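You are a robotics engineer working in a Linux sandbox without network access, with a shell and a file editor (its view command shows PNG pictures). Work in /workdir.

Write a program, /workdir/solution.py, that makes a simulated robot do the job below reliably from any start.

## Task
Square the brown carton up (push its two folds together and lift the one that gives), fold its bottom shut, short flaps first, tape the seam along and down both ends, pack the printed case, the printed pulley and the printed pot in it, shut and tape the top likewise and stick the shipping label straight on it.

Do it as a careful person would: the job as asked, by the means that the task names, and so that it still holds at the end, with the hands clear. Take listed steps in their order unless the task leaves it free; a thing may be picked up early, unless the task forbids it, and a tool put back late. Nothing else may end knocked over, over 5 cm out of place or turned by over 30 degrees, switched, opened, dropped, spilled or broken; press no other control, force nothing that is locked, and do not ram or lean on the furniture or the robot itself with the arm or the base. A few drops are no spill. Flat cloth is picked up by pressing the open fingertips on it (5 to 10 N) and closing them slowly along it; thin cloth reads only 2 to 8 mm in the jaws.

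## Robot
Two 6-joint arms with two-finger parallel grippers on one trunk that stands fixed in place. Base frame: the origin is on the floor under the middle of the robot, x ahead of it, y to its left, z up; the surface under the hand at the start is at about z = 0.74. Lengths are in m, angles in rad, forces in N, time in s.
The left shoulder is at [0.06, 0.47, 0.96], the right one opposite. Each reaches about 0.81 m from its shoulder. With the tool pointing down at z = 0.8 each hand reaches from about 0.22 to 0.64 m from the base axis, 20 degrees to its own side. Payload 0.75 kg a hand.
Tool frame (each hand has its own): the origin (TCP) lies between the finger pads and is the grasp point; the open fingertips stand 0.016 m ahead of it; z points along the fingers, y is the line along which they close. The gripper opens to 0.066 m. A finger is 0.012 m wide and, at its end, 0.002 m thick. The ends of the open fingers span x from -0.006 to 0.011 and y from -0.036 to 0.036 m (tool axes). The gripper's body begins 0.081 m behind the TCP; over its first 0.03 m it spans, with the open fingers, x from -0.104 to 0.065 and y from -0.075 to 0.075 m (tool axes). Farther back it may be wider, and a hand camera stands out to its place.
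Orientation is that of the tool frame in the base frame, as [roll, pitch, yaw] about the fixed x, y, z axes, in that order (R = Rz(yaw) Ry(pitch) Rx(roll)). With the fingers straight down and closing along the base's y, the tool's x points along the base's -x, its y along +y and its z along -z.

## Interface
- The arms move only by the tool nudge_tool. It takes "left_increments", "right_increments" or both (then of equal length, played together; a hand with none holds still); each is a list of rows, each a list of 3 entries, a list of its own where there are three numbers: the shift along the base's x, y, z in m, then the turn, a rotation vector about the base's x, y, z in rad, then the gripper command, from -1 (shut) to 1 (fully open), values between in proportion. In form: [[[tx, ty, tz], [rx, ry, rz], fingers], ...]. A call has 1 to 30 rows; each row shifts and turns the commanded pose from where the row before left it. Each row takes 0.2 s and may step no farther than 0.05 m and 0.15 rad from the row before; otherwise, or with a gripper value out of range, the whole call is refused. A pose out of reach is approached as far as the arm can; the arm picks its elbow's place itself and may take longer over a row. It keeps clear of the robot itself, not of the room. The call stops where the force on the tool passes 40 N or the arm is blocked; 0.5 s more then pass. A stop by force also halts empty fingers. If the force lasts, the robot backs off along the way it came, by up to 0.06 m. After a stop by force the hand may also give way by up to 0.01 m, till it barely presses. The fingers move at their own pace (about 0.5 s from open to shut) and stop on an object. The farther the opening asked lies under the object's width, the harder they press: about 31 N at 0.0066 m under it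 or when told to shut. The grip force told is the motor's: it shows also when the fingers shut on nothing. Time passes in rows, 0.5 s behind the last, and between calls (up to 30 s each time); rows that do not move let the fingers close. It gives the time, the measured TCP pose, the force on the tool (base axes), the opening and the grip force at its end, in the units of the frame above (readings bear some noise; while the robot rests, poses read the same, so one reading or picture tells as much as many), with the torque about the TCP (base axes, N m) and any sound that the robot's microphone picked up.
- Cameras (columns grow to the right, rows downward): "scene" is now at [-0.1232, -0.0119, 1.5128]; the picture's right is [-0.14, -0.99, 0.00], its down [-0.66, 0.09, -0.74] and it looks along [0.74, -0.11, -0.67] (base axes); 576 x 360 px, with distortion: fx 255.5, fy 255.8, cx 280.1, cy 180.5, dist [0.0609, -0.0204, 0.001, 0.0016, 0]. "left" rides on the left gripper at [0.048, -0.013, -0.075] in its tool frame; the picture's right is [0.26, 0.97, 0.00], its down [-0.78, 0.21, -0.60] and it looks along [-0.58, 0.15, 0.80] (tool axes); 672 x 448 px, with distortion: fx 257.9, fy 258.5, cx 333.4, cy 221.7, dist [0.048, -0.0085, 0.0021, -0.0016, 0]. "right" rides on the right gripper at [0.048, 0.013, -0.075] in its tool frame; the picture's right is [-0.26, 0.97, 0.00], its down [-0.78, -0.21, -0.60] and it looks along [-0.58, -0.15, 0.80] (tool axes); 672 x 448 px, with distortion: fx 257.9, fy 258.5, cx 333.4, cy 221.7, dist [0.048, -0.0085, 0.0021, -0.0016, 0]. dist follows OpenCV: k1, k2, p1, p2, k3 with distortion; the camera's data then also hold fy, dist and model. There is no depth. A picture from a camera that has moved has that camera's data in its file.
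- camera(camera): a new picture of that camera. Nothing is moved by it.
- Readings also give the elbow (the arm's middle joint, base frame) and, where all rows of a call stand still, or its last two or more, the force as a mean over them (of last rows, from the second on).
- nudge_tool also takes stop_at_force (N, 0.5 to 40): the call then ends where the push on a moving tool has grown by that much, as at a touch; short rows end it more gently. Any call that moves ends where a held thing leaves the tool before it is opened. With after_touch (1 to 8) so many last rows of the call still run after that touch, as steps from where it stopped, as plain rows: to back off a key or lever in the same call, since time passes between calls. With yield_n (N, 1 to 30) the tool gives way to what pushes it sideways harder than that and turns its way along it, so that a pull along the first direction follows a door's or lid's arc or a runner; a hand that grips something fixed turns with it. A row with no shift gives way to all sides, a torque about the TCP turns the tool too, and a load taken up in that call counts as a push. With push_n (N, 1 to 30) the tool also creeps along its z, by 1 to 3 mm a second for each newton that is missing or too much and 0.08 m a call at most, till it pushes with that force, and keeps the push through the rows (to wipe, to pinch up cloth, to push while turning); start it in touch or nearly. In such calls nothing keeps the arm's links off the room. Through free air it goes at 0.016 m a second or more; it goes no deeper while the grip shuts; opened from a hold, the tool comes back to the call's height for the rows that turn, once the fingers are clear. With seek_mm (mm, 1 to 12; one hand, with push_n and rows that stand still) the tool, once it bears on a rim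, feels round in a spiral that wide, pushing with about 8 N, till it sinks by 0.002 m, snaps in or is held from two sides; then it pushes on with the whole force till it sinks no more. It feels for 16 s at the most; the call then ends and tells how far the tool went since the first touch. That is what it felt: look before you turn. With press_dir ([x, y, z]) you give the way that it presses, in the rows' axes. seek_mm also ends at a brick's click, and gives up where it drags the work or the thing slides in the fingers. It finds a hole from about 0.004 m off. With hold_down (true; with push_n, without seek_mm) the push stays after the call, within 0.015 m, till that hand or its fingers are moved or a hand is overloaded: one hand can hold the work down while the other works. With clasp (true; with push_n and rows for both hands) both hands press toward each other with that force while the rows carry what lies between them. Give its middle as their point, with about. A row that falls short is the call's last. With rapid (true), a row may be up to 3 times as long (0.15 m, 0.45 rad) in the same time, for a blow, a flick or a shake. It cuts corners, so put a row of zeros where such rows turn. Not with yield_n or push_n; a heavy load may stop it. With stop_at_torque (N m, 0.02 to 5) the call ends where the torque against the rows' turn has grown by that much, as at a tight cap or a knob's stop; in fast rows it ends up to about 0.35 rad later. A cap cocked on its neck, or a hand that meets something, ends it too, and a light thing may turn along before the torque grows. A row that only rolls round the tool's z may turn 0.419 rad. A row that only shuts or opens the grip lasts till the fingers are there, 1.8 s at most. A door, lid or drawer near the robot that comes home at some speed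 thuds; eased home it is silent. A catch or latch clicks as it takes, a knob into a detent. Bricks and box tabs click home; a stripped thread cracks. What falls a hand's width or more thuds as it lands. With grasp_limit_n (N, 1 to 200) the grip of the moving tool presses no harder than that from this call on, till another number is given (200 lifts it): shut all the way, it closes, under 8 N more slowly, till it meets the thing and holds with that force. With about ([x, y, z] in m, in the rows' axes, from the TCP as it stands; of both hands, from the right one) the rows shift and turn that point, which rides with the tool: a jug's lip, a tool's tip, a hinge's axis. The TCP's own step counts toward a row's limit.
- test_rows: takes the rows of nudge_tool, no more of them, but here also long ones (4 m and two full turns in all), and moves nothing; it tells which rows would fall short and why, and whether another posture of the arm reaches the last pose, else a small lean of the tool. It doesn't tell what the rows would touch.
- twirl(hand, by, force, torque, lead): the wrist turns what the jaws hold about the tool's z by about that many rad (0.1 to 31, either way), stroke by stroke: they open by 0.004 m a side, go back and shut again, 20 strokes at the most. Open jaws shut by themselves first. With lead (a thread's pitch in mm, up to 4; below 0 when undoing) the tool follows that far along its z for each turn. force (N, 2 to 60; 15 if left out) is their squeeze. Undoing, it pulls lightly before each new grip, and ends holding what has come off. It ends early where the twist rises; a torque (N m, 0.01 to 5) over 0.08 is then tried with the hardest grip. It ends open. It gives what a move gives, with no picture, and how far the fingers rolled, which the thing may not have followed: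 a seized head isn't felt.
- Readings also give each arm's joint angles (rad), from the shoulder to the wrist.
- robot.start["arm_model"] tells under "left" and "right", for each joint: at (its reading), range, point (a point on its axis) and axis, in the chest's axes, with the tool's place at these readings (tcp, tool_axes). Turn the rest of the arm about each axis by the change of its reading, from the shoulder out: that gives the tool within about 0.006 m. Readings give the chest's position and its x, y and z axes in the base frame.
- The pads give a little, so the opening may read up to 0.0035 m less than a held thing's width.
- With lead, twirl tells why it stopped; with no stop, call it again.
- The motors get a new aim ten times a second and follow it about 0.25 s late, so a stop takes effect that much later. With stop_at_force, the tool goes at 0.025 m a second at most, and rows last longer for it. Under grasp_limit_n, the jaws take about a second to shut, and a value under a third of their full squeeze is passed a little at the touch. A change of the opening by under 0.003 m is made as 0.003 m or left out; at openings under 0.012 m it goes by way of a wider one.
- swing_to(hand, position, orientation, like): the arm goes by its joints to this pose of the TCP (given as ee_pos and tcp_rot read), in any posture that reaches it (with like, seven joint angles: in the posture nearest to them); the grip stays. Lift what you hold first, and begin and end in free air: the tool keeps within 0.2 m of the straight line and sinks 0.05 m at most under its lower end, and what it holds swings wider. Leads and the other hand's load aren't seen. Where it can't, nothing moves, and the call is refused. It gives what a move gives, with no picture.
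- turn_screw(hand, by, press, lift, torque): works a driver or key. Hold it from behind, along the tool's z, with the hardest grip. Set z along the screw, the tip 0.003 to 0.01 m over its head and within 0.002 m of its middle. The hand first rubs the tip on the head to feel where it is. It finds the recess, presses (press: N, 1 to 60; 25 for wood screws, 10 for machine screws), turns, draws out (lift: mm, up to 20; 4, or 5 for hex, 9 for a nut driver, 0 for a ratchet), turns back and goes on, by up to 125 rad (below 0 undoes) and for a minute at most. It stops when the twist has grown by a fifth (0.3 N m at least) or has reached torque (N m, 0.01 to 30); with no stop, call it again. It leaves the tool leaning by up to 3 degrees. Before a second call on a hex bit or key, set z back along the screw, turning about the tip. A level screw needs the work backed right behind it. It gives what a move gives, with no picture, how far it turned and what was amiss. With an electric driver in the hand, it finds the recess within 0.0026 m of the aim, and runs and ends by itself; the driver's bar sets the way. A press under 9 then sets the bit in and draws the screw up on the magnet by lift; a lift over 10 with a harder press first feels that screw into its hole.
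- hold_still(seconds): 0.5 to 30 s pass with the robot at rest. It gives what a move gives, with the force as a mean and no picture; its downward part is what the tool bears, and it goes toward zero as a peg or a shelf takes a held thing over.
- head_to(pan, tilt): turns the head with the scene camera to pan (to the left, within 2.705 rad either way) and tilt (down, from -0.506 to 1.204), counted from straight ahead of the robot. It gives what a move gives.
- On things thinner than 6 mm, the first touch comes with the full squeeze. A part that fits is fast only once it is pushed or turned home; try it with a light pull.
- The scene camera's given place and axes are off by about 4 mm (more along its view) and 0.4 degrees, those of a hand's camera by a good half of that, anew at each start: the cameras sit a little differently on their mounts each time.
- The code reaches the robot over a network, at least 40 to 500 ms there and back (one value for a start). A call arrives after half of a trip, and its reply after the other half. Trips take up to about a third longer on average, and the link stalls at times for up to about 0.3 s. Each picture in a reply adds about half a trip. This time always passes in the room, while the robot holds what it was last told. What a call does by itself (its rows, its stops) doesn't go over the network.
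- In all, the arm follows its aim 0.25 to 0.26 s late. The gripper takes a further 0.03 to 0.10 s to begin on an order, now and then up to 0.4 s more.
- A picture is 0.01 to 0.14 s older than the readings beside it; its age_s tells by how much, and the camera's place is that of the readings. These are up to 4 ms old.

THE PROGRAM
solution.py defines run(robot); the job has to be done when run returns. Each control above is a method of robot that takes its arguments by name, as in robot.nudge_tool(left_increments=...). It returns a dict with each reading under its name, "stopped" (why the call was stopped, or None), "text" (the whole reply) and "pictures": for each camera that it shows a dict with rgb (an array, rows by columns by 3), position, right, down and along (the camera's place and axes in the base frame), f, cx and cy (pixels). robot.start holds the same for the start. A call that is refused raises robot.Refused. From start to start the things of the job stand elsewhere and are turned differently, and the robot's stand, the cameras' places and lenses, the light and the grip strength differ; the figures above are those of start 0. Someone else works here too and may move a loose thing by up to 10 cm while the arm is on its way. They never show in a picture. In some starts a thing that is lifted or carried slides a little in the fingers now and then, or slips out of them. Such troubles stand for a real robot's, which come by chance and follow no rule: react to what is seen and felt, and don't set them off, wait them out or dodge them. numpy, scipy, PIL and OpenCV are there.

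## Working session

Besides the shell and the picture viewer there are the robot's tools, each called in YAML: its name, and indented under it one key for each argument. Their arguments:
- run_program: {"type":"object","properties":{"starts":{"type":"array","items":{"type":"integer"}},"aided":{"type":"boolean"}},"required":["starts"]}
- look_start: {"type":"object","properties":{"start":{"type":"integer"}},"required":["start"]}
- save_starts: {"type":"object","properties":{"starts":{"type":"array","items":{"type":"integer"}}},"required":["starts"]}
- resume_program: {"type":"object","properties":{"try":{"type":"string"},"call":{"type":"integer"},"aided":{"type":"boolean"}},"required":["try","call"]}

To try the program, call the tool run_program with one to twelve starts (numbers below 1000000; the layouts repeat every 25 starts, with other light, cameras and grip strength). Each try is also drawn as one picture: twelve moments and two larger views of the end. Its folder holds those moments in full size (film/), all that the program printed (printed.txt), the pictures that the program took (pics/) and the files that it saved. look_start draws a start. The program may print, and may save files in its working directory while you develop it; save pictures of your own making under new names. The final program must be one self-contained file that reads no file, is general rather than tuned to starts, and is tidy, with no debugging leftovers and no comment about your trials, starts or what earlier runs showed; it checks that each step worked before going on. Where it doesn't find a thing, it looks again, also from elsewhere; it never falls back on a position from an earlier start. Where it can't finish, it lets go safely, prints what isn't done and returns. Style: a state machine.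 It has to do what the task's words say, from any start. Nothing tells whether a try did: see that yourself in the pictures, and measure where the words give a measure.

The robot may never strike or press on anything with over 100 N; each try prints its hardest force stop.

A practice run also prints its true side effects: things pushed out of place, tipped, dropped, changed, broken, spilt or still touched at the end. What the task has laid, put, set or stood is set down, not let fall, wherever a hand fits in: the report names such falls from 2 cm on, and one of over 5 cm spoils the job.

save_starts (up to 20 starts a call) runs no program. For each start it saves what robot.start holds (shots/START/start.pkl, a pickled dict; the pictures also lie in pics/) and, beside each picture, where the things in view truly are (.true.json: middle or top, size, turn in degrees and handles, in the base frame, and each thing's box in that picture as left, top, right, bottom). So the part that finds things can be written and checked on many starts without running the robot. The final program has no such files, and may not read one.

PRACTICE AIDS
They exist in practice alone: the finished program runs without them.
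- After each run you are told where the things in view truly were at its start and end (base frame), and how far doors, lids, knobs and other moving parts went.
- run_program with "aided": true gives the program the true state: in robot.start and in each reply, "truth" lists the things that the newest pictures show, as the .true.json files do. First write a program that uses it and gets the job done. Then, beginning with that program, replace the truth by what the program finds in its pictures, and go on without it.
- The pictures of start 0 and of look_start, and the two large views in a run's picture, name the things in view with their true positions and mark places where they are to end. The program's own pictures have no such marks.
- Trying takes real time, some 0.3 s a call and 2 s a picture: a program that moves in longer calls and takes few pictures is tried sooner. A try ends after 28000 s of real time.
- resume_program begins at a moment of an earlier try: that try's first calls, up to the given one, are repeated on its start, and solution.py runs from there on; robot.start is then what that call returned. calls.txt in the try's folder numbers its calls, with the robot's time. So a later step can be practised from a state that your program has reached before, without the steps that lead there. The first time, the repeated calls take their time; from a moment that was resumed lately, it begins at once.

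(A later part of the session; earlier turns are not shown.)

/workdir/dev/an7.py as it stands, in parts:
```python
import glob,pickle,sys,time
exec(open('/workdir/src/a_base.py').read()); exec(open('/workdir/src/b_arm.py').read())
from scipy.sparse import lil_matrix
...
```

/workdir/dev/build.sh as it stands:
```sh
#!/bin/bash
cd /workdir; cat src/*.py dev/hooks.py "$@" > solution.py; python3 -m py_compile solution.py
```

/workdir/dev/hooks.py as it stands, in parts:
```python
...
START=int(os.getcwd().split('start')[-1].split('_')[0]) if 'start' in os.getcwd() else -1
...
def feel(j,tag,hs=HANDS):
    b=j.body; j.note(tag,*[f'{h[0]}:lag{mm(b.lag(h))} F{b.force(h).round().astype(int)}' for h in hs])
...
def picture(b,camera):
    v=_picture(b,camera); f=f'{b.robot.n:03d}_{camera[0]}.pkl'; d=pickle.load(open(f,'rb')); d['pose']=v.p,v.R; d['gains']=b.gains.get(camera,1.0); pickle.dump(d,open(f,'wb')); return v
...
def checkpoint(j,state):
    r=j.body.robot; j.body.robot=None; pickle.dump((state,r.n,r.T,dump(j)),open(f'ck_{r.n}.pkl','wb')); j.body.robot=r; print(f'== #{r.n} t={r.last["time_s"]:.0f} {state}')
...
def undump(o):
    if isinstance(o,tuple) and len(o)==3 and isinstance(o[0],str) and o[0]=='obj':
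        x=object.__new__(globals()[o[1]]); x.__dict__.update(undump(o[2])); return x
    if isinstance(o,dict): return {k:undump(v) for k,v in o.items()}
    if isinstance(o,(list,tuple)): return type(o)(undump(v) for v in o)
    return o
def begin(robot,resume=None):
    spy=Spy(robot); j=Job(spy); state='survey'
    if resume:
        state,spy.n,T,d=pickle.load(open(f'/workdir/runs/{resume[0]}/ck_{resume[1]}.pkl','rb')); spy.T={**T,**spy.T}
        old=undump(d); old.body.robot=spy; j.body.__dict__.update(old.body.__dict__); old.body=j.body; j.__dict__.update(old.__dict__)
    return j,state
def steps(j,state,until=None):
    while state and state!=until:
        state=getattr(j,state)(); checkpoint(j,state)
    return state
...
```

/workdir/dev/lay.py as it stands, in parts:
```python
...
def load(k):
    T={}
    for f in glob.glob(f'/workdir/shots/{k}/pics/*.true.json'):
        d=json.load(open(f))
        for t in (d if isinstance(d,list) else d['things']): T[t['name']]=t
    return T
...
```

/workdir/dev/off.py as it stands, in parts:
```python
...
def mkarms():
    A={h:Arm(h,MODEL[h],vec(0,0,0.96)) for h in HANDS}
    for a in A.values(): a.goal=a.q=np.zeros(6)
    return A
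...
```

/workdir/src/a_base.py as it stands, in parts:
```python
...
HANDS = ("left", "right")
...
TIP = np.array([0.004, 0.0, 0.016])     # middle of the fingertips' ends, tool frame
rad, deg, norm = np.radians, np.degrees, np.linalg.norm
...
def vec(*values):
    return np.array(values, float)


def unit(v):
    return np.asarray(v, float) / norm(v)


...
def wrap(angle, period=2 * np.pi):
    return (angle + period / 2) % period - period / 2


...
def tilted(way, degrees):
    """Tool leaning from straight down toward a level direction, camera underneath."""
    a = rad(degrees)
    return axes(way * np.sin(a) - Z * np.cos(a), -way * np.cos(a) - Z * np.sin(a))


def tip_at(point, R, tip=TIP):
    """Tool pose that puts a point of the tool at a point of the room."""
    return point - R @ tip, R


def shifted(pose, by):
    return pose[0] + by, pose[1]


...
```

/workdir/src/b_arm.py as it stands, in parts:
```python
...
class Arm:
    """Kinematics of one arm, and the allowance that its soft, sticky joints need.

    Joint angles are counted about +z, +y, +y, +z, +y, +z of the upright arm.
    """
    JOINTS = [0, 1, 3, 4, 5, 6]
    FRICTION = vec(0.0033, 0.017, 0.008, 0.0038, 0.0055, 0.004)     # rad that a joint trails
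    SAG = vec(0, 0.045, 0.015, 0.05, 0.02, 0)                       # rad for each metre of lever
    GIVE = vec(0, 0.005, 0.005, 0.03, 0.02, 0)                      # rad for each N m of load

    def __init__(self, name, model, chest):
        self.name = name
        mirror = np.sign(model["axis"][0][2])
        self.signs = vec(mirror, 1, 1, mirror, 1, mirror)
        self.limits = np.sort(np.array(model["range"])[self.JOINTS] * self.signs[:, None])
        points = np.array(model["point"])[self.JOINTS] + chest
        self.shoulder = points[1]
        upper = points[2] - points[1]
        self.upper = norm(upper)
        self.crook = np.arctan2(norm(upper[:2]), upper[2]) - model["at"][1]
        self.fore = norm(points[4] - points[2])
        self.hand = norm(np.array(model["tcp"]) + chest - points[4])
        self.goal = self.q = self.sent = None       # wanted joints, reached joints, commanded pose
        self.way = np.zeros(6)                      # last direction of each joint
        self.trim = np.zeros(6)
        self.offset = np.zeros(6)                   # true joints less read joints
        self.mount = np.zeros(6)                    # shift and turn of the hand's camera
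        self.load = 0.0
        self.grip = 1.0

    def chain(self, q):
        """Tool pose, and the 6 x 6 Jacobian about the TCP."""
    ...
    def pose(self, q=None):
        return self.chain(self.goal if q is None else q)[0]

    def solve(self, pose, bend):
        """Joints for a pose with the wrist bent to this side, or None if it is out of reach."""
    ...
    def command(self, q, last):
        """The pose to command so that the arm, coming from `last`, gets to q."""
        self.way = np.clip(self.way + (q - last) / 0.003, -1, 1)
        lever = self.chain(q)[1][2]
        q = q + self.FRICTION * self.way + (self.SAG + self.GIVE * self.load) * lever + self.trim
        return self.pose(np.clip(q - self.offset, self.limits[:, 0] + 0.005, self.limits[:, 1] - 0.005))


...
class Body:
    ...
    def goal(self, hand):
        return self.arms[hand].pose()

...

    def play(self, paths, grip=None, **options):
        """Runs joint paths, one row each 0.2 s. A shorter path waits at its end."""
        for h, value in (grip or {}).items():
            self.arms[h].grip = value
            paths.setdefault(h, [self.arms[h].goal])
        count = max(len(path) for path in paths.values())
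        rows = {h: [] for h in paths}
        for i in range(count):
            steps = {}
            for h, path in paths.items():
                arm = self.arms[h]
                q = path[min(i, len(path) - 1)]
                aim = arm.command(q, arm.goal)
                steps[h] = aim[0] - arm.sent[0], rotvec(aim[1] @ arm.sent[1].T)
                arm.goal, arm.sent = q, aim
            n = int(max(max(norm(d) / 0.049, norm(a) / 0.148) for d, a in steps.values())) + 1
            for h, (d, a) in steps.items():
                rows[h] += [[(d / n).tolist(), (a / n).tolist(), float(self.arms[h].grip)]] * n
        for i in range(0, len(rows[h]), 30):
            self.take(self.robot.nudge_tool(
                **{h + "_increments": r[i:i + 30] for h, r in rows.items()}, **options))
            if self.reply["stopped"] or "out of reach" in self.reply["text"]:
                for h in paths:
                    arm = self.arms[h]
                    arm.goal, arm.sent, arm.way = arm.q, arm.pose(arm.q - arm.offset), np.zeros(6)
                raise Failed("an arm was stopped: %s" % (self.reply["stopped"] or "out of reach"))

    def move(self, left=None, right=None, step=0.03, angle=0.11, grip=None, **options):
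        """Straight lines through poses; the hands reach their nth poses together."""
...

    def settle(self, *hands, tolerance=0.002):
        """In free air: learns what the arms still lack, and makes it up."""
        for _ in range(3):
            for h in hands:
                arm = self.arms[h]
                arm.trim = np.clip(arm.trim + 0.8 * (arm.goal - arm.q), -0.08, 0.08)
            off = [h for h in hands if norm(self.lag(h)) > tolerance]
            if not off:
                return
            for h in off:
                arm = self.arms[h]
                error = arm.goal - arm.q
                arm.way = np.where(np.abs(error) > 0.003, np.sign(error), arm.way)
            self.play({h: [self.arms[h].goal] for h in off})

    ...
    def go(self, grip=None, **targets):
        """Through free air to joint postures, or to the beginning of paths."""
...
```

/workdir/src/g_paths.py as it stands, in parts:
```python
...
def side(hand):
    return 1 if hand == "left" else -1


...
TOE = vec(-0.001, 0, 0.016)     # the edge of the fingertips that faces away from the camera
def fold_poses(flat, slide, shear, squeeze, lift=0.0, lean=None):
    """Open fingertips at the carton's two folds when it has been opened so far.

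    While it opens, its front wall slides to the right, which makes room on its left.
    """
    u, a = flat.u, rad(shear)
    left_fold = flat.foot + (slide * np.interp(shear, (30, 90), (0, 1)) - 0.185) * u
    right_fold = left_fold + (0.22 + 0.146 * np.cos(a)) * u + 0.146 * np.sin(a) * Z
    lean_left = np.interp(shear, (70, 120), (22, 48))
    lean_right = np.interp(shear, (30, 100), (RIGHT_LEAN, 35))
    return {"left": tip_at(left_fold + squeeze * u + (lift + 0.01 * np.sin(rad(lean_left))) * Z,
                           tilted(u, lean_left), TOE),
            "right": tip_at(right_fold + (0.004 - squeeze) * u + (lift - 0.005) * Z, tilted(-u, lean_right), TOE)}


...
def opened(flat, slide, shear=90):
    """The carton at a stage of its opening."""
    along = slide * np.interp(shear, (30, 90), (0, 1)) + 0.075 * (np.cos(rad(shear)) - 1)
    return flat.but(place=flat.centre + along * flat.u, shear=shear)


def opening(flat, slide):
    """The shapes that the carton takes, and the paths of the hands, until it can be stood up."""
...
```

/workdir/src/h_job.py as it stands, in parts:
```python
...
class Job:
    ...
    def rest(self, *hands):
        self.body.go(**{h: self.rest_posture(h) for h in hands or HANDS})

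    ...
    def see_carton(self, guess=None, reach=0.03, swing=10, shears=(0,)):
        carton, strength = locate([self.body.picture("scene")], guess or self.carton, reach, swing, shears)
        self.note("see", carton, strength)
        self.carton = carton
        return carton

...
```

resume_program:
  try: "runs/060_start1"
  call: 29
  aided: true

```text
start 1: the program ran to its end; ended at 69 s after 24 calls; force stops 0; side effects: none; picture: runs/061_start1/film.png
truly, at the start (base frame, m): brown carton middle [0.452, -0.015, 0.742], turned -88.0 degrees; printed case middle [0.542, 0.395, 0.763], turned -153.0 degrees; brown carton inside top [0.407, -0.016, 0.818], turned -88.0 degrees; printed pulley middle [0.576, 0.306, 0.764], turned -159.0 degrees; printed pot middle [0.609, 0.218, 0.769], turned -159.0 degrees; shipping label middle [0.654, -0.294, 0.815], turned -97.0 degrees; brown carton back bottom flap middle [0.368, -0.168, 0.751], turned to 0.0 degrees (shut 90.0, open 0.0); brown carton back wall middle [0.457, -0.165, 0.751], turned to 178.0 degrees (shut 90.0, open 0.0); brown carton front bottom flap middle [0.363, -0.018, 0.742], turned to 0.0 degrees (shut 90.0, open 0.0); brown carton left bottom flap middle [0.366, 0.017, 0.748], turned to 0.0 degrees (shut 90.0, open 0.0); brown carton left wall middle [0.451, 0.02, 0.748], turned to 2.0 degrees (shut 90.0, open 0.0); parts board middle [0.576, 0.306, 0.744], turned -159.0 degrees; brown carton back top flap middle [0.546, -0.162, 0.751], turned to 0.0 degrees (shut 90.0, open 0.0); brown carton left top flap middle [0.535, 0.023, 0.748], turned to 0.0 degrees (shut 90.0, open 0.0); brown carton front top flap middle [0.541, -0.012, 0.742], turned to 0.0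 degrees (shut 90.0, open 0.0)
truly, at the end (base frame, m): brown carton middle [0.452, -0.015, 0.742], turned -88.0 degrees; printed case middle [0.542, 0.395, 0.763], turned -153.0 degrees; brown carton inside top [0.407, -0.016, 0.818], turned -88.0 degrees; printed pulley middle [0.576, 0.306, 0.764], turned -159.0 degrees; printed pot middle [0.609, 0.218, 0.769], turned -159.0 degrees; shipping label middle [0.654, -0.294, 0.815], turned -97.0 degrees; brown carton right wall middle [0.458, -0.2, 0.744], turned to 2.0 degrees (shut 90.0, open 0.0); brown carton left wall middle [0.451, 0.02, 0.748], turned to 2.0 degrees (shut 90.0, open 0.0); brown carton right top flap middle [0.543, -0.197, 0.744], turned to -0.0 degrees (shut 90.0, open 0.0); brown carton right bottom flap middle [0.373, -0.203, 0.744], turned to -0.0 degrees (shut 90.0, open 0.0); brown carton back wall middle [0.457, -0.165, 0.751], turned to 178.0 degrees (shut 90.0, open 0.0); brown carton left bottom flap middle [0.366, 0.017, 0.748], turned to 0.0 degrees (shut 90.0, open 0.0); brown carton left top flap middle [0.535, 0.023, 0.748], turned to 0.0 degrees (shut 90.0, open 0.0); brown carton back top flap middle [0.546, -0.162, 0.751], turned to 0.0 degrees (shut 90.0, open 0.0); brown carton back bottom flap middle [0.368, -0.168, 0.751], turned to 0.0 degrees (shut 90.0, open 0.0); red tape gun middle [0.487, -0.476, 0.769], turned -1.0 degrees
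truly, parts that move: brown carton back bottom flap turns from 90 (shut) to 0 (open) degrees: 0 at the start, 0 to 0 on the way, 0 at the end; brown carton back wall turns from 90 (shut) to 0 (open) degrees: 178 at the start, 178 to 178 on the way, 178 at the end; brown carton front bottom flap turns from 90 (shut) to 0 (open) degrees: 0 at the start, 0 to 0 on the way, 0 at the end; brown carton left bottom flap turns from 90 (shut) to 0 (open) degrees: 0 at the start, 0 to 0 on the way, 0 at the end; brown carton left wall turns from 90 (shut) to 0 (open) degrees: 2 at the start, 2 to 2 on the way, 2 at the end; brown carton back top flap turns from 90 (shut) to 0 (open) degrees: 0 at the start, 0 to 0 on the way, 0 at the end; brown carton left top flap turns from 90 (shut) to 0 (open) degrees: 0 at the start, 0 to 0 on the way, 0 at the end; brown carton front top flap turns from 90 (shut) to 0 (open) degrees: 0 at the start, 0 to 0 on the way, 0 at the end
#33 near l:lag[-1  2 -1] F[0 1 4] r:lag[2 0 1] F[-3  0  3]  T:[454 -89 747] y-88 s2 u_z0.01 v_z-0.00
#34 0 l:lag[0 2 0] F[-3  2  6] r:lag[2 0 3] F[-6 -3  9]  T:[454 -89 747] y-88 s2 u_z0.01 v_z-0.00
#35 -0.003 l:lag[-1  2  2] F[-10   7  10] r:lag[2 0 6] F[-10  -5  16]  T:[454 -89 747] y-88 s2 u_z0.01 v_z-0.00
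#36 -0.006 l:lag[1 2 5] F[-10   8  15] r:lag[2 0 8] F[-5 -3 26]  T:[454 -89 747] y-88 s2 u_z0.01 v_z-0.00
#37 -0.008 l:lag[2 1 7] F[-9  9 15] r:lag[ 2  0 10] F[-7 -5 28]  T:[454 -89 747] y-88 s2 u_z0.01 v_z-0.00
#38 [5 0 0] l:lag[1 1 7] F[-10   6   6] r:lag[ 0  0 11] F[-14  -5   8]  T:[454 -89 747] y-88 s2 u_z0.01 v_z-0.00
#39 [12  0  0] l:lag[1 0 7] F[-16  10  13] r:lag[ 1  1 11] F[-25  -7  29]  T:[454 -89 747] y-88 s2 u_z0.01 v_z-0.00
#40 [0 0 0] l:lag[9 1 8] F[12 -5  1] r:lag[13  1 12] F[14  2  4]  T:[454 -89 747] y-88 s2 u_z0.01 v_z-0.00
#41 [-5  0  0] l:lag[8 1 8] F[12 -6 -1] r:lag[14  1 13] F[14  2  0]  T:[454 -89 747] y-88 s2 u_z0.01 v_z-0.00
#42 [-12   0   0] l:lag[8 1 8] F[12 -4  1] r:lag[14  2 13] F[14  3  5]  T:[454 -89 747] y-88 s2 u_z0.01 v_z-0.00
#43 [0 0 0] l:lag[0 0 7] F[-16  12  17] r:lag[ 3  2 12] F[-17  -6  22]  T:[454 -89 747] y-88 s2 u_z0.01 v_z-0.00
#44 [0 5 0] l:lag[ 1 -5  7] F[ 9 -9  0] r:lag[ 2 -3 11] F[-18 -11  25]  T:[454 -89 747] y-88 s2 u_z0.01 v_z-0.00
#45 [ 0 12  0] l:lag[ 1 -7  7] F[  8 -10   1] r:lag[ 2 -9 11] F[-21 -16  28]  T:[454 -89 747] y-88 s2 u_z0.01 v_z-0.00
#46 [0 0 0] l:lag[2 4 6] F[-14  14  17] r:lag[ 3  2 11] F[ 2  2 10]  T:[454 -89 747] y-88 s2 u_z0.01 v_z-0.00
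#47 [ 0 -5  0] l:lag[5 6 7] F[-12  15  16] r:lag[ 3  7 12] F[3 5 9]  T:[454 -89 747] y-88 s2 u_z0.01 v_z-0.00
#48 [  0 -12   0] l:lag[8 7 7] F[-10  14  13] r:lag[ 3 12 12] F[ 5 10  6]  T:[454 -89 747] y-88 s2 u_z0.01 v_z-0.00
#49 [0 0 0] l:lag[ 5 -4  8] F[ 10 -10   0] r:lag[ 3  0 11] F[-14  -6  19]  T:[454 -89 747] y-88 s2 u_z0.01 v_z-0.00
#50 0.06 l:lag[ 5 -1  7] F[ 9 -5  1] r:lag[ 3  2 11] F[-15  -6  20]  T:[454 -89 747] y-88 s2 u_z0.01 v_z-0.00
#51 -0.06 l:lag[ 4 -5  8] F[-7  3  8] r:lag[ 4 -1 12] F[ 1 -4 16]  T:[454 -89 747] y-88 s2 u_z0.01 v_z-0.00
#52 0 l:lag[ 4 -2  7] F[ 8 -7  2] r:lag[ 3  0 11] F[-12  -6  11]  T:[454 -89 747] y-88 s2 u_z0.01 v_z-0.00
#53 up l:lag[ 0  1 -5] F[ 9 -5 -5] r:lag[2 1 1] F[ 2  1 -6]  T:[454 -89 747] y-88 s2 u_z0.01 v_z-0.00
```

```bash
cd /workdir; cat dev/off.py; cat > /tmp/k.py <<'EOF'
exec(open('/workdir/dev/off.py').read())
import sys,glob
import matplotlib; matplotlib.use('Agg'); import matplotlib.pyplot as plt
EOF
python3 -c "import matplotlib; print(matplotlib.__version__)"; cat > /tmp/k.py <<'EOF'
exec(open('/workdir/dev/off.py').read())
import sys,glob
arms=mkarms(1) if True else None
D=[]
for fn in sys.argv[1:]:
  with open(fn,'rb') as f:
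    while True:
        try: h,sent,q,F,M,way=pickle.load(f)
        except EOFError: break
        a=arms[h]; qc=a.solve(sent,np.sign(q[4]))
        if qc is None: continue
        J=a.chain(q)[1]; D.append((wrap(qc-q),-J.T@np.r_[F,M]))
dq,tau=map(np.array,zip(*D))
for k in range(6):
    A=np.c_[dq[:,k],np.ones(len(dq))]; c=np.linalg.lstsq(A,tau[:,k],rcond=None)[0]
    print(k,'K',c.round(2),'res',np.std(A@c-tau[:,k]).round(3),'range',dq[:,k].min().round(4),dq[:,k].max().round(4),tau[:,k].min().round(2),tau[:,k].max().round(2))
EOF
python3 /tmp/k.py runs/061_start1/log.pkl
```

```text
import glob,pickle,sys,time,os
for f in sorted(glob.glob('/workdir/src/*.py')): exec(compile(open(f).read(),f,'exec'))
np.set_printoptions(precision=2,suppress=True,linewidth=200)
def mm(v): return (1e3*np.asarray(v)).round(1)
MODEL=pickle.load(open('/workdir/shots/0/start.pkl','rb'))['arm_model']
def mkarms():
    A={h:Arm(h,MODEL[h],vec(0,0,0.96)) for h in HANDS}
    for a in A.values(): a.goal=a.q=np.zeros(6)
    return A
def loadview(f,arms=None):
    d=pickle.load(open(f,'rb')); v=View(d['pic'],d.get('gains',1.0)); v.T=d['T']; v.truth={t['name'].replace('brown carton ',''):t for t in d['truth'] or []}; v.file=f; v.reply=d['r']
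    h={'l':'left','r':'right','s':'scene'}[f[-5]]
    if h!='scene':
        a=(arms or mkarms())[h]; v.joints=np.array(d['r'][h+'_joint angles'])[Arm.JOINTS]*a.signs
    if 'pose' in d: v.p,v.R=d['pose']
    return h,v
def hsv(v): return cv2.cvtColor(v.rgb,cv2.COLOR_RGB2HSV)
def true_carton(T,seen=None):
    """centre, R, shear"""
    S={k:v for k,v in T.items() if seen is None or k in seen}
    th=S['left wall']['now'] if 'left wall' in S else 180-S['back wall']['now'] if 'back wall' in S else S['right wall']['now'] if 'right wall' in S else 90
    e=vec(np.cos(rad(th)),0,np.sin(rad(th))); P=[];Q=[];D=[];E=[]; f=-0.075*e
    M={'front':(f,0.0505,-X),'back':(f+0.15*e,0.0505,X),'left':(f+0.075*e-0.11*X,0.0465,e),'right':(f+0.075*e+0.11*X,0.0465,-e)}
    for s_,(p,hv,ax) in M.items():
        for n,sg in (('bottom',-1),('top',1)):
            t=S.get(f'{s_} {n} flap')
            if t: P.append(p+sg*hv*Y); Q.append(t['pivot']); D.append(-sg*ax); E.append(t['axis'])
    if len(P)<2: return None
    for n in ('left wall','back wall'):
        if n in S: D.append(-Y); E.append(S[n]['axis'])
    P,Q,D,E=map(np.array,(P,Q,D,E))
    R=Rotation.align_vectors(np.vstack([Q-Q.mean(0),0.05*E]),np.vstack([P-P.mean(0),0.05*D]))[0].as_matrix()
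    return Q.mean(0)-R@P.mean(0),R,th
def overlay(v,c,scale=3,box=None,im=None):
    pts,_=c.edges(0.006); pts=pts[~c.hides(pts,v.p)]
    if im is None: im=cv2.resize(v.rgb,None,fx=scale,fy=scale,interpolation=cv2.INTER_CUBIC)
    for p in (v.project(pts)+0.5)*scale-0.5: cv2.circle(im,(int(round(p[0])),int(round(p[1]))),1,(0,255,255),-1)
    return im if box is None else im[box[1]*scale:box[3]*scale,box[0]*scale:box[2]*scale]
class FakeRobot:
    start=pickle.load(open('/workdir/shots/0/start.pkl','rb'))
def layout_job(k):
    L=pickle.load(open('/workdir/dev/L.pkl','rb'))[k]; T=L['T']; j=Job(FakeRobot()); c,R,th=true_carton(T)
    j.carton=Carton(c,bearing(R[:,0]),0,2); j.room.front,back=L['lim']; j.room.put("leaflet", vec(back + 0.1, 0, 0), 0, (0.2, 1.2), 1.0)
    g=L['gun'] or (vec(0.42,-0.34,0.769),0.0)
    if 'red tape gun' in T: g=vec(*T['red tape gun']['centre']),rad(T['red tape gun']['yaw'])
    t=T['shipping label']; G=globals(); old=G['find_gun'],G['find_part'],G['find_feeder']
    G['find_gun']=lambda v:g; G['find_part']=lambda v,n:(vec(*T['printed '+n]['centre']),rad(T['printed '+n]['yaw'])); G['find_feeder']=lambda v:(vec(*t['centre']),rad(t['yaw']+90),1)
    j.note_things(None); G['find_gun'],G['find_part'],G['find_feeder']=old
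    for h in HANDS: j.body.arms[h].goal=j.rest_posture(h)
    return jTraceback (most recent call last):
  File "<string>", line 1, in <module>
    import matplotlib; print(matplotlib.__version__)
    ^^^^^^^^^^^^^^^^^
ModuleNotFoundError: No module named 'matplotlib'
Traceback (most recent call last):
  File "/tmp/k.py", line 3, in <module>
    arms=mkarms(1) if True else None
         ~~~~~~^^^
TypeError: mkarms() takes 0 positional arguments but 1 was given
```

```bash
cd /workdir; sed -i 's/arms=mkarms(1) if True else None/arms=mkarms()/' /tmp/k.py; python3 /tmp/k.py runs/061_start1/log.pkl
```

```text
0 K [122.05   0.1 ] res 0.457 range -0.0249 0.0186 -3.22 2.62
1 K [68.4   3.39] res 1.887 range -0.0487 0.0236 -1.96 9.14
2 K [274.45   1.12] res 1.223 range -0.021 0.0186 -5.03 6.55
3 K [41.51  0.04] res 0.362 range -0.0136 0.0158 -1.45 1.13
4 K [123.72   0.1 ] res 1.931 range -0.0283 0.0087 -5.38 2.47
5 K [5.66 0.01] res 0.072 range -0.0308 0.0173 -0.21 0.18
```

```bash
cd /workdir; cat > /tmp/k2.py <<'EOF'
exec(open('/workdir/dev/off.py').read())
arms=mkarms()
D={h:[] for h in HANDS}
for fn in sys.argv[1:]:
  with open(fn,'rb') as f:
    while True:
        try: h,sent,q,F,M,way=pickle.load(f)
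        except EOFError: break
        a=arms[h]; qc=a.solve(sent,np.sign(q[4]))
        if qc is None: continue
        J=a.chain(q)[1]; D[h].append((wrap(qc-q),-J.T@np.r_[F,M],F,M,q))
for h in HANDS:
    print(h,D[h][-2][4])
    for dq,tau,F,M,q in D[h]: print((1e3*dq).round().astype(int),tau,np.round(F),M)
EOF
python3 /tmp/k2.py runs/061_start1/log.pkl
```

```text
left [-0.62  0.72  1.6  -0.51  0.61  1.37]
[ -3  -8   1  -7 -18   7] [ 0.13 -0.14 -2.68 -0.33 -1.93 -0.03] [-7.  6.  2.] [0.16, 0.2, -0.1]
[  7  -4   8  -9 -10  12] [ 0.52  1.66  1.44  0.25  0.2  -0.05] [ 1. -2.  3.] [0.11, 0.17, -0.12]
[ 6 -5  4 -6 -6  8] [ 0.22  2.17  2.01  0.25  0.41 -0.07] [ 2. -2.  4.] [0.12, 0.21, -0.15]
[ 3 -3 -2 -3 -8  3] [-0.11  1.43  0.53  0.01 -0.23 -0.03] [0. 1. 4.] [0.15, 0.24, -0.12]
[ 2 -1 -5 -3 -8  2] [ 0.43  2.05 -0.15 -0.03 -0.81 -0.1 ] [-3.  2.  6.] [0.15, 0.15, -0.16]
[  2   3  -7  -5 -13   5] [ 0.56  2.3  -2.36 -0.21 -2.1  -0.03] [-10.   7.  10.] [0.15, 0.06, -0.05]
[  0   8  -7  -5 -14   8] [ 0.35  4.87 -1.13 -0.05 -2.    0.04] [-10.   8.  15.] [0.26, 0.08, 0.02]
[  0  12  -8  -3 -12   4] [-0.18  4.47 -1.48 -0.11 -2.41 -0.01] [-9.  9. 15.] [0.18, 0.62, -0.25]
[  2  12 -18   6   1   0] [ 0.93  1.13 -2.49 -0.03 -1.67  0.06] [-10.   6.   6.] [-0.08, -0.26, 0.17]
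[  3  10 -16   6  -1  -2] [ 0.94  3.35 -3.24 -0.05 -2.66  0.14] [-16.  10.  13.] [-0.02, -0.35, 0.29]
[-11 -26  11  -5  -3   7] [-1.96  2.66  4.87  0.22  2.15 -0.03] [12. -5.  1.] [0.09, 0.38, -0.18]
[-10 -25   7  -3  -1   5] [-1.47  1.75  4.44  0.23  2.03  0.  ] [12. -6. -1.] [0.21, 0.38, -0.14]
[-12 -24   8  -3  -3   6] [-2.4   2.67  4.63  0.07  2.16 -0.05] [12. -4.  1.] [0.1, 0.21, -0.13]
[  7  12 -14  -4  -6   8] [ 0.63  4.96 -2.86 -0.08 -2.72  0.18] [-16.  12.  17.] [0.14, -0.36, 0.34]
[ 11 -28  12   1  -9   9] [0.66 2.31 4.64 0.8  1.8  0.06] [ 9. -9.  0.] [0.03, 0.25, -0.04]
[ 14 -28  10   2  -7  17] [1.01 2.49 4.67 1.   1.56 0.16] [  8. -10.   1.] [0.03, 0.44, -0.01]
[ -9  13 -19  -7  -4   5] [-0.55  4.35 -3.53 -0.43 -3.41 -0.04] [-14.  14.  17.] [0.09, 0.48, -0.23]
[-13  12 -14 -14  -6  -1] [-1.51  4.12 -3.12 -0.65 -2.93 -0.08] [-12.  15.  16.] [0.13, 0.37, -0.23]
[-19   8  -8 -12  -9  16] [-2.41  3.92 -2.23 -0.66 -1.74  0.17] [-10.  14.  13.] [0.2, -0.31, 0.32]
[  5 -29  14   0  -5  14] [0.34 2.54 5.11 0.9  2.05 0.16] [ 10. -10.   0.] [0.0, 0.31, 0.04]
[ -6 -30  13   5 -10  -3] [-1.2   2.5   4.15  0.48  1.63  0.15] [ 9. -5.  1.] [0.01, 0.46, -0.03]
[ 5  5 -2  9  3  9] [ 1.03  2.87 -0.5   0.32 -1.14  0.12] [-7.  3.  8.] [-0.03, -0.05, 0.15]
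[ -2 -26   7   3  -5  -1] [-0.23  2.64  4.25  0.58  1.52  0.04] [ 8. -7.  2.] [0.05, 0.41, -0.12]
[ -2 -49   2   5   9  -9] [-1.03 -0.45  2.75  0.14  2.07  0.04] [ 9. -5. -5.] [-0.12, -0.2, 0.12]
right [ 0.33  0.6   1.78  0.17  0.71 -1.39]
[  1   1 -20   6   2  -7] [-0.02 -0.26 -3.03  0.24 -1.97  0.02] [-9. -4.  2.] [-0.08, 0.04, 0.03]
[-5 -1 -8  3  2 -4] [ 0.13  1.54  1.55 -0.06  0.37 -0.01] [3. 1. 3.] [-0.05, 0.18, 0.01]
[ -4  -5 -17   1   6  -2] [-0.72 -0.4  -2.8   0.   -1.48  0.02] [-9. -2.  2.] [-0.02, -0.29, -0.02]
[ -3  -6  -1   4 -10  -3] [-0.39  0.72 -0.55 -0.05 -0.71  0.03] [-3. -0.  3.] [-0.08, 0.2, 0.05]
[ -3   0  -2   5 -14  -3] [ 0.04  1.97 -1.27  0.1  -1.69  0.01] [-6. -3.  9.] [-0.17, 0.47, 0.07]
[ -3   5  -1   6 -21  -3] [ 0.35  3.91 -2.02  0.25 -2.97  0.02] [-10.  -5.  16.] [-0.31, 0.84, 0.12]
[ -2  13  -4   2 -24  -1] [ 0.2   8.42  1.57  0.06 -2.53  0.1 ] [-5. -3. 26.] [-0.49, 1.49, 0.28]
[ -2  17  -5   3 -28  -2] [ 0.56  9.14  1.28  0.12 -2.94  0.03] [-7. -5. 28.] [-0.51, 1.55, 0.22]
[ -4  21 -17   1 -17 -10] [-0.17  1.1  -3.93  0.13 -2.3   0.  ] [-14.  -5.   8.] [0.18, -0.67, -0.08]
[ -6  19 -15  -3 -17 -12] [-0.86  7.55 -4.19 -0.12 -4.9  -0.19] [-25.  -7.  29.] [-0.3, -0.07, -0.2]
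[  8 -19  17   6  -4  -1] [1.39 4.07 6.02 0.19 2.33 0.08] [14.  2.  4.] [-0.16, 0.41, 0.13]
[  8 -18  17   6   0   3] [1.28 2.46 5.47 0.09 2.26 0.03] [14.  2.  0.] [-0.12, 0.65, 0.11]
[  9 -18  19   6   0   6] [1.11 4.51 6.55 0.12 2.47 0.1 ] [14.  3.  5.] [-0.19, 0.41, 0.15]
[ -7  21 -14   3 -10 -10] [-0.51  5.6  -3.07 -0.05 -3.99 -0.04] [-17.  -6.  22.] [-0.25, 0.66, 0.04]
[  7  21 -17   8 -14  -2] [ 1.34  5.91 -3.81  0.59 -4.53  0.04] [-18. -11.  25.] [-0.26, 0.75, 0.12]
[ 19  24 -21  16 -20   8] [ 2.62  6.57 -5.03  1.13 -5.38  0.09] [-21. -16.  28.] [-0.3, 0.62, 0.16]
[ -9 -13   2   8 -21 -14] [-0.45  4.02  2.2  -0.25 -0.42  0.01] [ 2.  2. 10.] [-0.25, 0.84, 0.11]
[-16 -13   4  -4 -16 -17] [-1.5   3.91  2.94 -0.81  0.05 -0.19] [3. 5. 9.] [-0.21, 0.79, -0.09]
[-25 -16   9  -8 -14 -31] [-3.22  3.53  3.96 -1.45  0.82 -0.21] [ 5. 10.  6.] [-0.06, 0.58, -0.14]
[  3  21 -16   3  -9  -6] [ 0.38  4.86 -2.62  0.13 -3.31 -0.06] [-14.  -6.  19.] [-0.13, 0.46, -0.01]
[ -2  20 -11   7 -14 -22] [ 0.11  5.06 -2.94  0.04 -3.67 -0.12] [-15.  -6.  20.] [-0.22, 0.55, -0.06]
[  4  -1  -1   8 -17   9] [ 1.48  5.84  2.46  0.39 -0.79  0.1 ] [ 1. -4. 16.] [-0.29, 1.01, 0.21]
[  3  10 -14   3  -3 -12] [ 0.43  2.11 -3.06  0.31 -2.55  0.02] [-12.  -6.  11.] [-0.09, 0.12, 0.03]
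[ -1 -40 -11   3   5   0] [-0.12 -1.96 -0.33 -0.01  0.6   0.01] [ 2.  1. -6.] [0.1, -0.27, -0.02]
```

```bash
cd /workdir; python3 - <<'EOF'
import re
s=open('src/b_arm.py').read()
s=s.replace("""    GIVE = vec(0, 0.005, 0.005, 0.03, 0.02, 0)                      # rad for each N m of load
""","""    GIVE = vec(0.008, 0.005, 0.006, 0.03, 0.022, 0.06)              # rad for each N m
""")
s=s.replace("""        self.load = 0.0
""","""        self.load = 0.0, TIP                        # weight carried, and its place in the tool's axes
        self.push, self.point = np.zeros(3), TIP    # force to bring to bear, and where
""")
s=s.replace("""        lever = self.chain(q)[1][2]
        q = q + self.FRICTION * self.way + (self.SAG + self.GIVE * self.load) * lever + self.trim
""","""        (_, R), J = self.chain(q)
        torque = sum(np.r_[force, np.cross(R @ point, force)] @ J
                     for force, point in ((self.load[0] * Z, self.load[1]), (self.push, self.point)))
        q = q + self.FRICTION * self.way + self.SAG * J[2] + self.GIVE * torque + self.trim
""")
s=s.replace('''    def play(self, paths, grip=None, **options):
        """Runs joint paths, one row each 0.2 s. A shorter path waits at its end."""
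        for h, value in (grip or {}).items():
            self.arms[h].grip = value
            paths.setdefault(h, [self.arms[h].goal])
        count = max(len(path) for path in paths.values())
''','''    def play(self, paths, grip=None, push=None, **options):
        """Runs joint paths, one row each 0.2 s. A shorter path waits at its end.

        Meanwhile the hands' pushes change evenly to those given.
        """
        for h, value in (grip or {}).items():
            self.arms[h].grip = value
            paths.setdefault(h, [self.arms[h].goal])
        for h in push or {}:
            paths.setdefault(h, [self.arms[h].goal] * 4)
        count = max(len(path) for path in paths.values())
''')
s=s.replace("""                q = path[min(i, len(path) - 1)]
""","""                q = path[min(i, len(path) - 1)]
                arm.push = arm.push + ((push or {}).get(h, arm.push) - arm.push) / (count - i)
""")
s=s.replace("""                    arm.goal, arm.sent, arm.way = arm.q, arm.pose(arm.q - arm.offset), np.zeros(6)
""","""                    arm.goal, arm.sent = arm.q, arm.pose(arm.q - arm.offset)
                    arm.way, arm.push = np.zeros(6), np.zeros(3)
""")
s=s.replace("""    def settle(""","""    def press(self, **forces):
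        self.play({}, push=forces)

    def settle(""")
open('src/b_arm.py','w').write(s)
s=open('src/g_paths.py').read()
s=s.replace("""tip_at(right_fold + (0.004 - squeeze) * u + (lift - 0.005) * Z, tilted(-u, lean_right), TOE)}""","""tip_at(right_fold + (0.004 - squeeze) * u + (lift + 0.01 * np.sin(rad(lean_right))) * Z,
                            tilted(-u, lean_right), TOE)}""")
s=s.replace("0.146 * np.sin(a) * Z","(0.146 * np.sin(a) - 0.002) * Z")
s=s.replace("(lift + 0.01 * np.sin(rad(lean_left))) * Z","(lift - 0.002 + 0.01 * np.sin(rad(lean_left))) * Z")
open('src/g_paths.py','w').write(s)
s=open('dev/hooks.py').read()
s=s.replace("""        old=undump(d);""","""        old=undump(d)
        for h,a in old.body.arms.items():
            for k,v in j.body.arms[h].__dict__.items():
                if k not in a.__dict__ or (k=='load' and not isinstance(a.load,tuple)): setattr(a,k,v)
        pass;""")
open('dev/hooks.py','w').write(s)
EOF
cat > /tmp/x.py <<'EOF'
def run(robot):
    global RIGHT_LEAN
    j,st=begin(robot,('060_start%d'%START,{1:29,9:29,20:29,11:38,17:37}[START])); b=j.body
    RIGHT_LEAN,top,F={1:(5,125,10),9:(20,115,10),20:(5,105,14),11:(20,125,14),17:(35,125,10)}[START]
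    flat,slide=j.carton,j.slide
    def P(*stages): return {h:[fold_poses(flat,slide,*s)[h] for s in stages] for h in HANDS}
    def squeeze(sh,F):
        d=unit(0.22*flat.u+0.15*(flat.u*np.cos(rad(sh))+Z*np.sin(rad(sh)))); return dict(left=F*flat.u,right=-F*d)
    paths=dict(opening(flat,slide)[1][:2])
    b.go(grip=dict(left=1,right=1),**{h:[shifted(paths[h][0],0.07*Z)]+paths[h] for h in HANDS})
    b.move(**P((2,-0.02,0.025))); b.settle(*HANDS)
    b.move(**P((2,-0.02,0)),step=0.012); feel(j,'down')
    b.move(**P((2,0.002,0)),step=0.01); feel(j,'in')
    b.press(**squeeze(2,F)); feel(j,'press')
    for sh in (12,25,45):
        b.move(**P((sh,0.002,0)),step=0.008,push=squeeze(sh,F)); b.picture('scene'); feel(j,sh)
    for shs in ((60,75,90),(100,top)):
        b.move(**P(*[(sh,0.002,0) for sh in shs]),step=0.012,push=squeeze(shs[-1],5)); b.picture('scene'); feel(j,shs)
    p=P((110,0,0),(95,-0.008,0),(75,-0.02,0)); p['left']=P((top,0,0),(top,-0.01,0.004),(top,-0.025,0.01))['left']; b.move(**p,step=0.012,push=squeeze(90,0)); b.picture('scene'); feel(j,'back')
    b.move(**{h:shifted(b.goal(h),0.12*Z-0.05*side(h)*flat.u) for h in HANDS}); j.rest()
    j.see_carton(opened(flat,slide,80),0.04,12,(-20,-10,0,10)); checkpoint(j,'stand_up')
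EOF
dev/build.sh /tmp/x.py
```

```text
(no output)
```

resume_program:
  try: "runs/060_start1"
  call: 29
  aided: true

```text
start 1: the program crashed; ended at 64 s after 15 calls; force stops 1, the hardest at 40 N; side effects: carton left is still touched; carton right bottom is still touched; picture: runs/062_start1/film.png
truly, at the start (base frame, m): brown carton middle [0.452, -0.015, 0.742], turned -88.0 degrees; printed case middle [0.542, 0.395, 0.763], turned -153.0 degrees; brown carton inside top [0.407, -0.016, 0.818], turned -88.0 degrees; printed pulley middle [0.576, 0.306, 0.764], turned -159.0 degrees; printed pot middle [0.609, 0.218, 0.769], turned -159.0 degrees; shipping label middle [0.654, -0.294, 0.815], turned -97.0 degrees; brown carton back bottom flap middle [0.368, -0.168, 0.751], turned to 0.0 degrees (shut 90.0, open 0.0); brown carton back wall middle [0.457, -0.165, 0.751], turned to 178.0 degrees (shut 90.0, open 0.0); brown carton front bottom flap middle [0.363, -0.018, 0.742], turned to 0.0 degrees (shut 90.0, open 0.0); brown carton left bottom flap middle [0.366, 0.017, 0.748], turned to 0.0 degrees (shut 90.0, open 0.0); brown carton left wall middle [0.451, 0.02, 0.748], turned to 2.0 degrees (shut 90.0, open 0.0); parts board middle [0.576, 0.306, 0.744], turned -159.0 degrees; brown carton back top flap middle [0.546, -0.162, 0.751], turned to 0.0 degrees (shut 90.0, open 0.0); brown carton left top flap middle [0.535, 0.023, 0.748], turned to 0.0 degrees (shut 90.0, open 0.0); brown carton front top flap middle [0.541, -0.012, 0.742], turned to 0.0 degrees (shut 90.0, open 0.0)
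truly, at the end (base frame, m): brown carton middle [0.459, -0.063, 0.788], turned -88.0 degrees; printed case middle [0.542, 0.395, 0.763], turned -153.0 degrees; printed pulley middle [0.576, 0.306, 0.764], turned -159.0 degrees; printed pot middle [0.609, 0.218, 0.769], turned -159.0 degrees; brown carton right wall middle [0.464, -0.187, 0.906], turned to 47.5 degrees (shut 90.0, open 0.0); brown carton left wall middle [0.456, 0.016, 0.816], turned to 47.5 degrees (shut 90.0, open 0.0); brown carton right bottom flap middle [0.379, -0.19, 0.907], turned to 0.0 degrees (shut 90.0, open 0.0); brown carton right top flap middle [0.549, -0.184, 0.905], turned to 0.0 degrees (shut 90.0, open 0.0); brown carton back wall middle [0.462, -0.108, 0.934], turned to 132.5 degrees (shut 90.0, open 0.0); brown carton left top flap middle [0.541, 0.019, 0.815], turned to 0.0 degrees (shut 90.0, open 0.0); brown carton left bottom flap middle [0.372, 0.013, 0.817], turned to 0.0 degrees (shut 90.0, open 0.0); brown carton back bottom flap middle [0.373, -0.111, 0.935], turned to -0.0 degrees (shut 90.0, open 0.0); brown carton back top flap middle [0.551, -0.105, 0.933], turned to -0.0 degrees (shut 90.0, open 0.0); brown carton front top flap middle [0.548, -0.06, 0.787], turned to 0.8 degrees (shut 90.0, open 0.0); brown carton front bottom flap middle [0.37, -0.066, 0.789], turned to 0.5 degrees (shut 90.0, open 0.0); parts board middle [0.576, 0.306, 0.744], turned -159.0 degrees
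truly, parts that move: brown carton back bottom flap turns from 90 (shut) to 0 (open) degrees: 0 at the start, 0 to 0 on the way, -0 at the end; brown carton back wall turns from 90 (shut) to 0 (open) degrees: 178 at the start, 97.7 to 178 on the way, 132.5 at the end; brown carton front bottom flap turns from 90 (shut) to 0 (open) degrees: 0 at the start, 0 to 0.5 on the way, 0.5 at the end; brown carton left bottom flap turns from 90 (shut) to 0 (open) degrees: 0 at the start, 0 to 0 on the way, 0 at the end; brown carton left wall turns from 90 (shut) to 0 (open) degrees: 2 at the start, 2 to 82.3 on the way, 47.5 at the end; brown carton back top flap turns from 90 (shut) to 0 (open) degrees: 0 at the start, 0 to 0 on the way, -0 at the end; brown carton left top flap turns from 90 (shut) to 0 (open) degrees: 0 at the start, 0 to 0 on the way, 0 at the end; brown carton front top flap turns from 90 (shut) to 0 (open) degrees: 0 at the start, 0 to 0.8 on the way, 0.8 at the end
#33 down l:lag[1 2 1] F[1 0 7] r:lag[ 3 -1  1] F[-1 -2  3]  T:[454 -89 747] y-88 s2 u_z-0.00 v_z-0.01
#34 in l:lag[4 9 2] F[-10  13   5] r:lag[ 2 -2  1] F[-9 -7  4]  T:[455 -83 747] y-88 s2 u_z-0.00 v_z-0.01
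#35 press l:lag[6 8 2] F[-12  31   8] r:lag[ 4 -3  1] F[ -2 -21   4]  T:[457 -85 747] y-88 s2 u_z-0.00 v_z-0.01
#37 12 l:lag[7 7 2] F[-10  28   6] r:lag[ 4 -4 -1] F[  0 -19  -4]  T:[457 -84 758] y-88 s11 u_z-0.01 v_z-0.00
#39 25 l:lag[6 6 1] F[-7 26  7] r:lag[ 5 -5  2] F[ -2 -20   1]  T:[457 -79 776] y-88 s25 u_z-0.01 v_z-0.00
#41 45 l:lag[8 7 1] F[-5 24  8] r:lag[ 6  6 13] F[  0 -12   6]  T:[458 -75 803] y-88 s52 u_z-0.01 v_z0.01
#43 (60, 75, 90) l:lag[16 14  2] F[ 4 18  7] r:lag[  8 -20  -7] F[  2 -20   6]  T:[467 -79 819] y-88 s82 u_z-0.01 v_z0.00
Traceback (most recent call last):
  File "solution.py", line 1181, in run
    b.move(**P(*[(sh,0.002,0) for sh in shs]),step=0.012,push=squeeze(shs[-1],5)); b.picture('scene'); feel(j,shs)
    ~~~~~~^^^^^^^^^^^^^^^^^^^^^^^^^^^^^^^^^^^^^^^^^^^^^^^^^^^^^^^^^^^^^^^^^^^^^^^
  File "solution.py", line 290, in move
    self.play(paths, grip, **options)
    ~~~~~~~~~^^^^^^^^^^^^^^^^^^^^^^^^
  File "solution.py", line 271, in play
    raise Failed("an arm was stopped: %s" % (self.reply["stopped"] or "out of reach"))
<run_path>.Failed: an arm was stopped: stopped in row 3 (left hand): the force on the tool passed its limit at 40 N (the readings are from after the stop); the commanded pose is now the measured one
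```

```bash
cd /workdir; cat dev/mont.py dev/crop.py; python3 dev/crop.py /tmp/m.png 3 2.5 150 100 400 290 runs/062_start1/0{36,38,40,42}_s.png; ls runs/062_start1/film
```

```text
#!/usr/bin/env python3
"""mont.py out cols scale rot files..."""
import sys
from PIL import Image, ImageDraw
out,cols,scale,rot=sys.argv[1],int(sys.argv[2]),float(sys.argv[3]),sys.argv[4]
ims=[]
for f in sys.argv[5:]:
    im=Image.open(f).convert('RGB')
    if rot=='r' or (rot=='a' and im.size==(672,448)): im=im.rotate(180)
    im=im.resize((int(im.width*scale),int(im.height*scale)),Image.LANCZOS)
    ImageDraw.Draw(im).text((3,3),f.split('/')[-1],fill=(255,255,0))
    ims.append(im)
w=max(i.width for i in ims); h=max(i.height for i in ims)
rows=(len(ims)+cols-1)//cols
W=Image.new('RGB',(w*cols,h*rows))
for k,i in enumerate(ims): W.paste(i,(w*(k%cols),h*(k//cols)))
W.save(out)
#!/usr/bin/env python3
"""crop.py out cols scale l t r b files..."""
import sys
from PIL import Image, ImageDraw
out,cols,scale=sys.argv[1],int(sys.argv[2]),float(sys.argv[3]); box=tuple(map(int,sys.argv[4:8]))
ims=[]
for f in sys.argv[8:]:
    im=Image.open(f).convert('RGB').crop(box); im=im.resize((int(im.width*scale),int(im.height*scale)),Image.LANCZOS)
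    ImageDraw.Draw(im).text((3,3),f.split('/')[-1],fill=(255,255,0)); ims.append(im)
w,h=ims[0].size; W=Image.new('RGB',(w*cols,h*((len(ims)+cols-1)//cols)))
for k,i in enumerate(ims): W.paste(i,(w*(k%cols),h*(k//cols)))
W.save(out)
00_43s.png
01_43s.png
02_43s.png
03_49s.png
04_55s.png
05_55s.png
06_55s.png
07_57s.png
08_60s.png
09_62s.png
10_62s.png
11_64s.pngTraceback (most recent call last):
  File "/workdir/dev/crop.py", line 8, in <module>
    im=Image.open(f).convert('RGB').crop(box); im=im.resize((int(im.width*scale),int(im.height*scale)),Image.LANCZOS)
       ~~~~~~~~~~^^^
    fp = builtins.open(filename, "rb")
FileNotFoundError: [Errno 2] No such file or directory: 'runs/062_start1/036_s.png'
```

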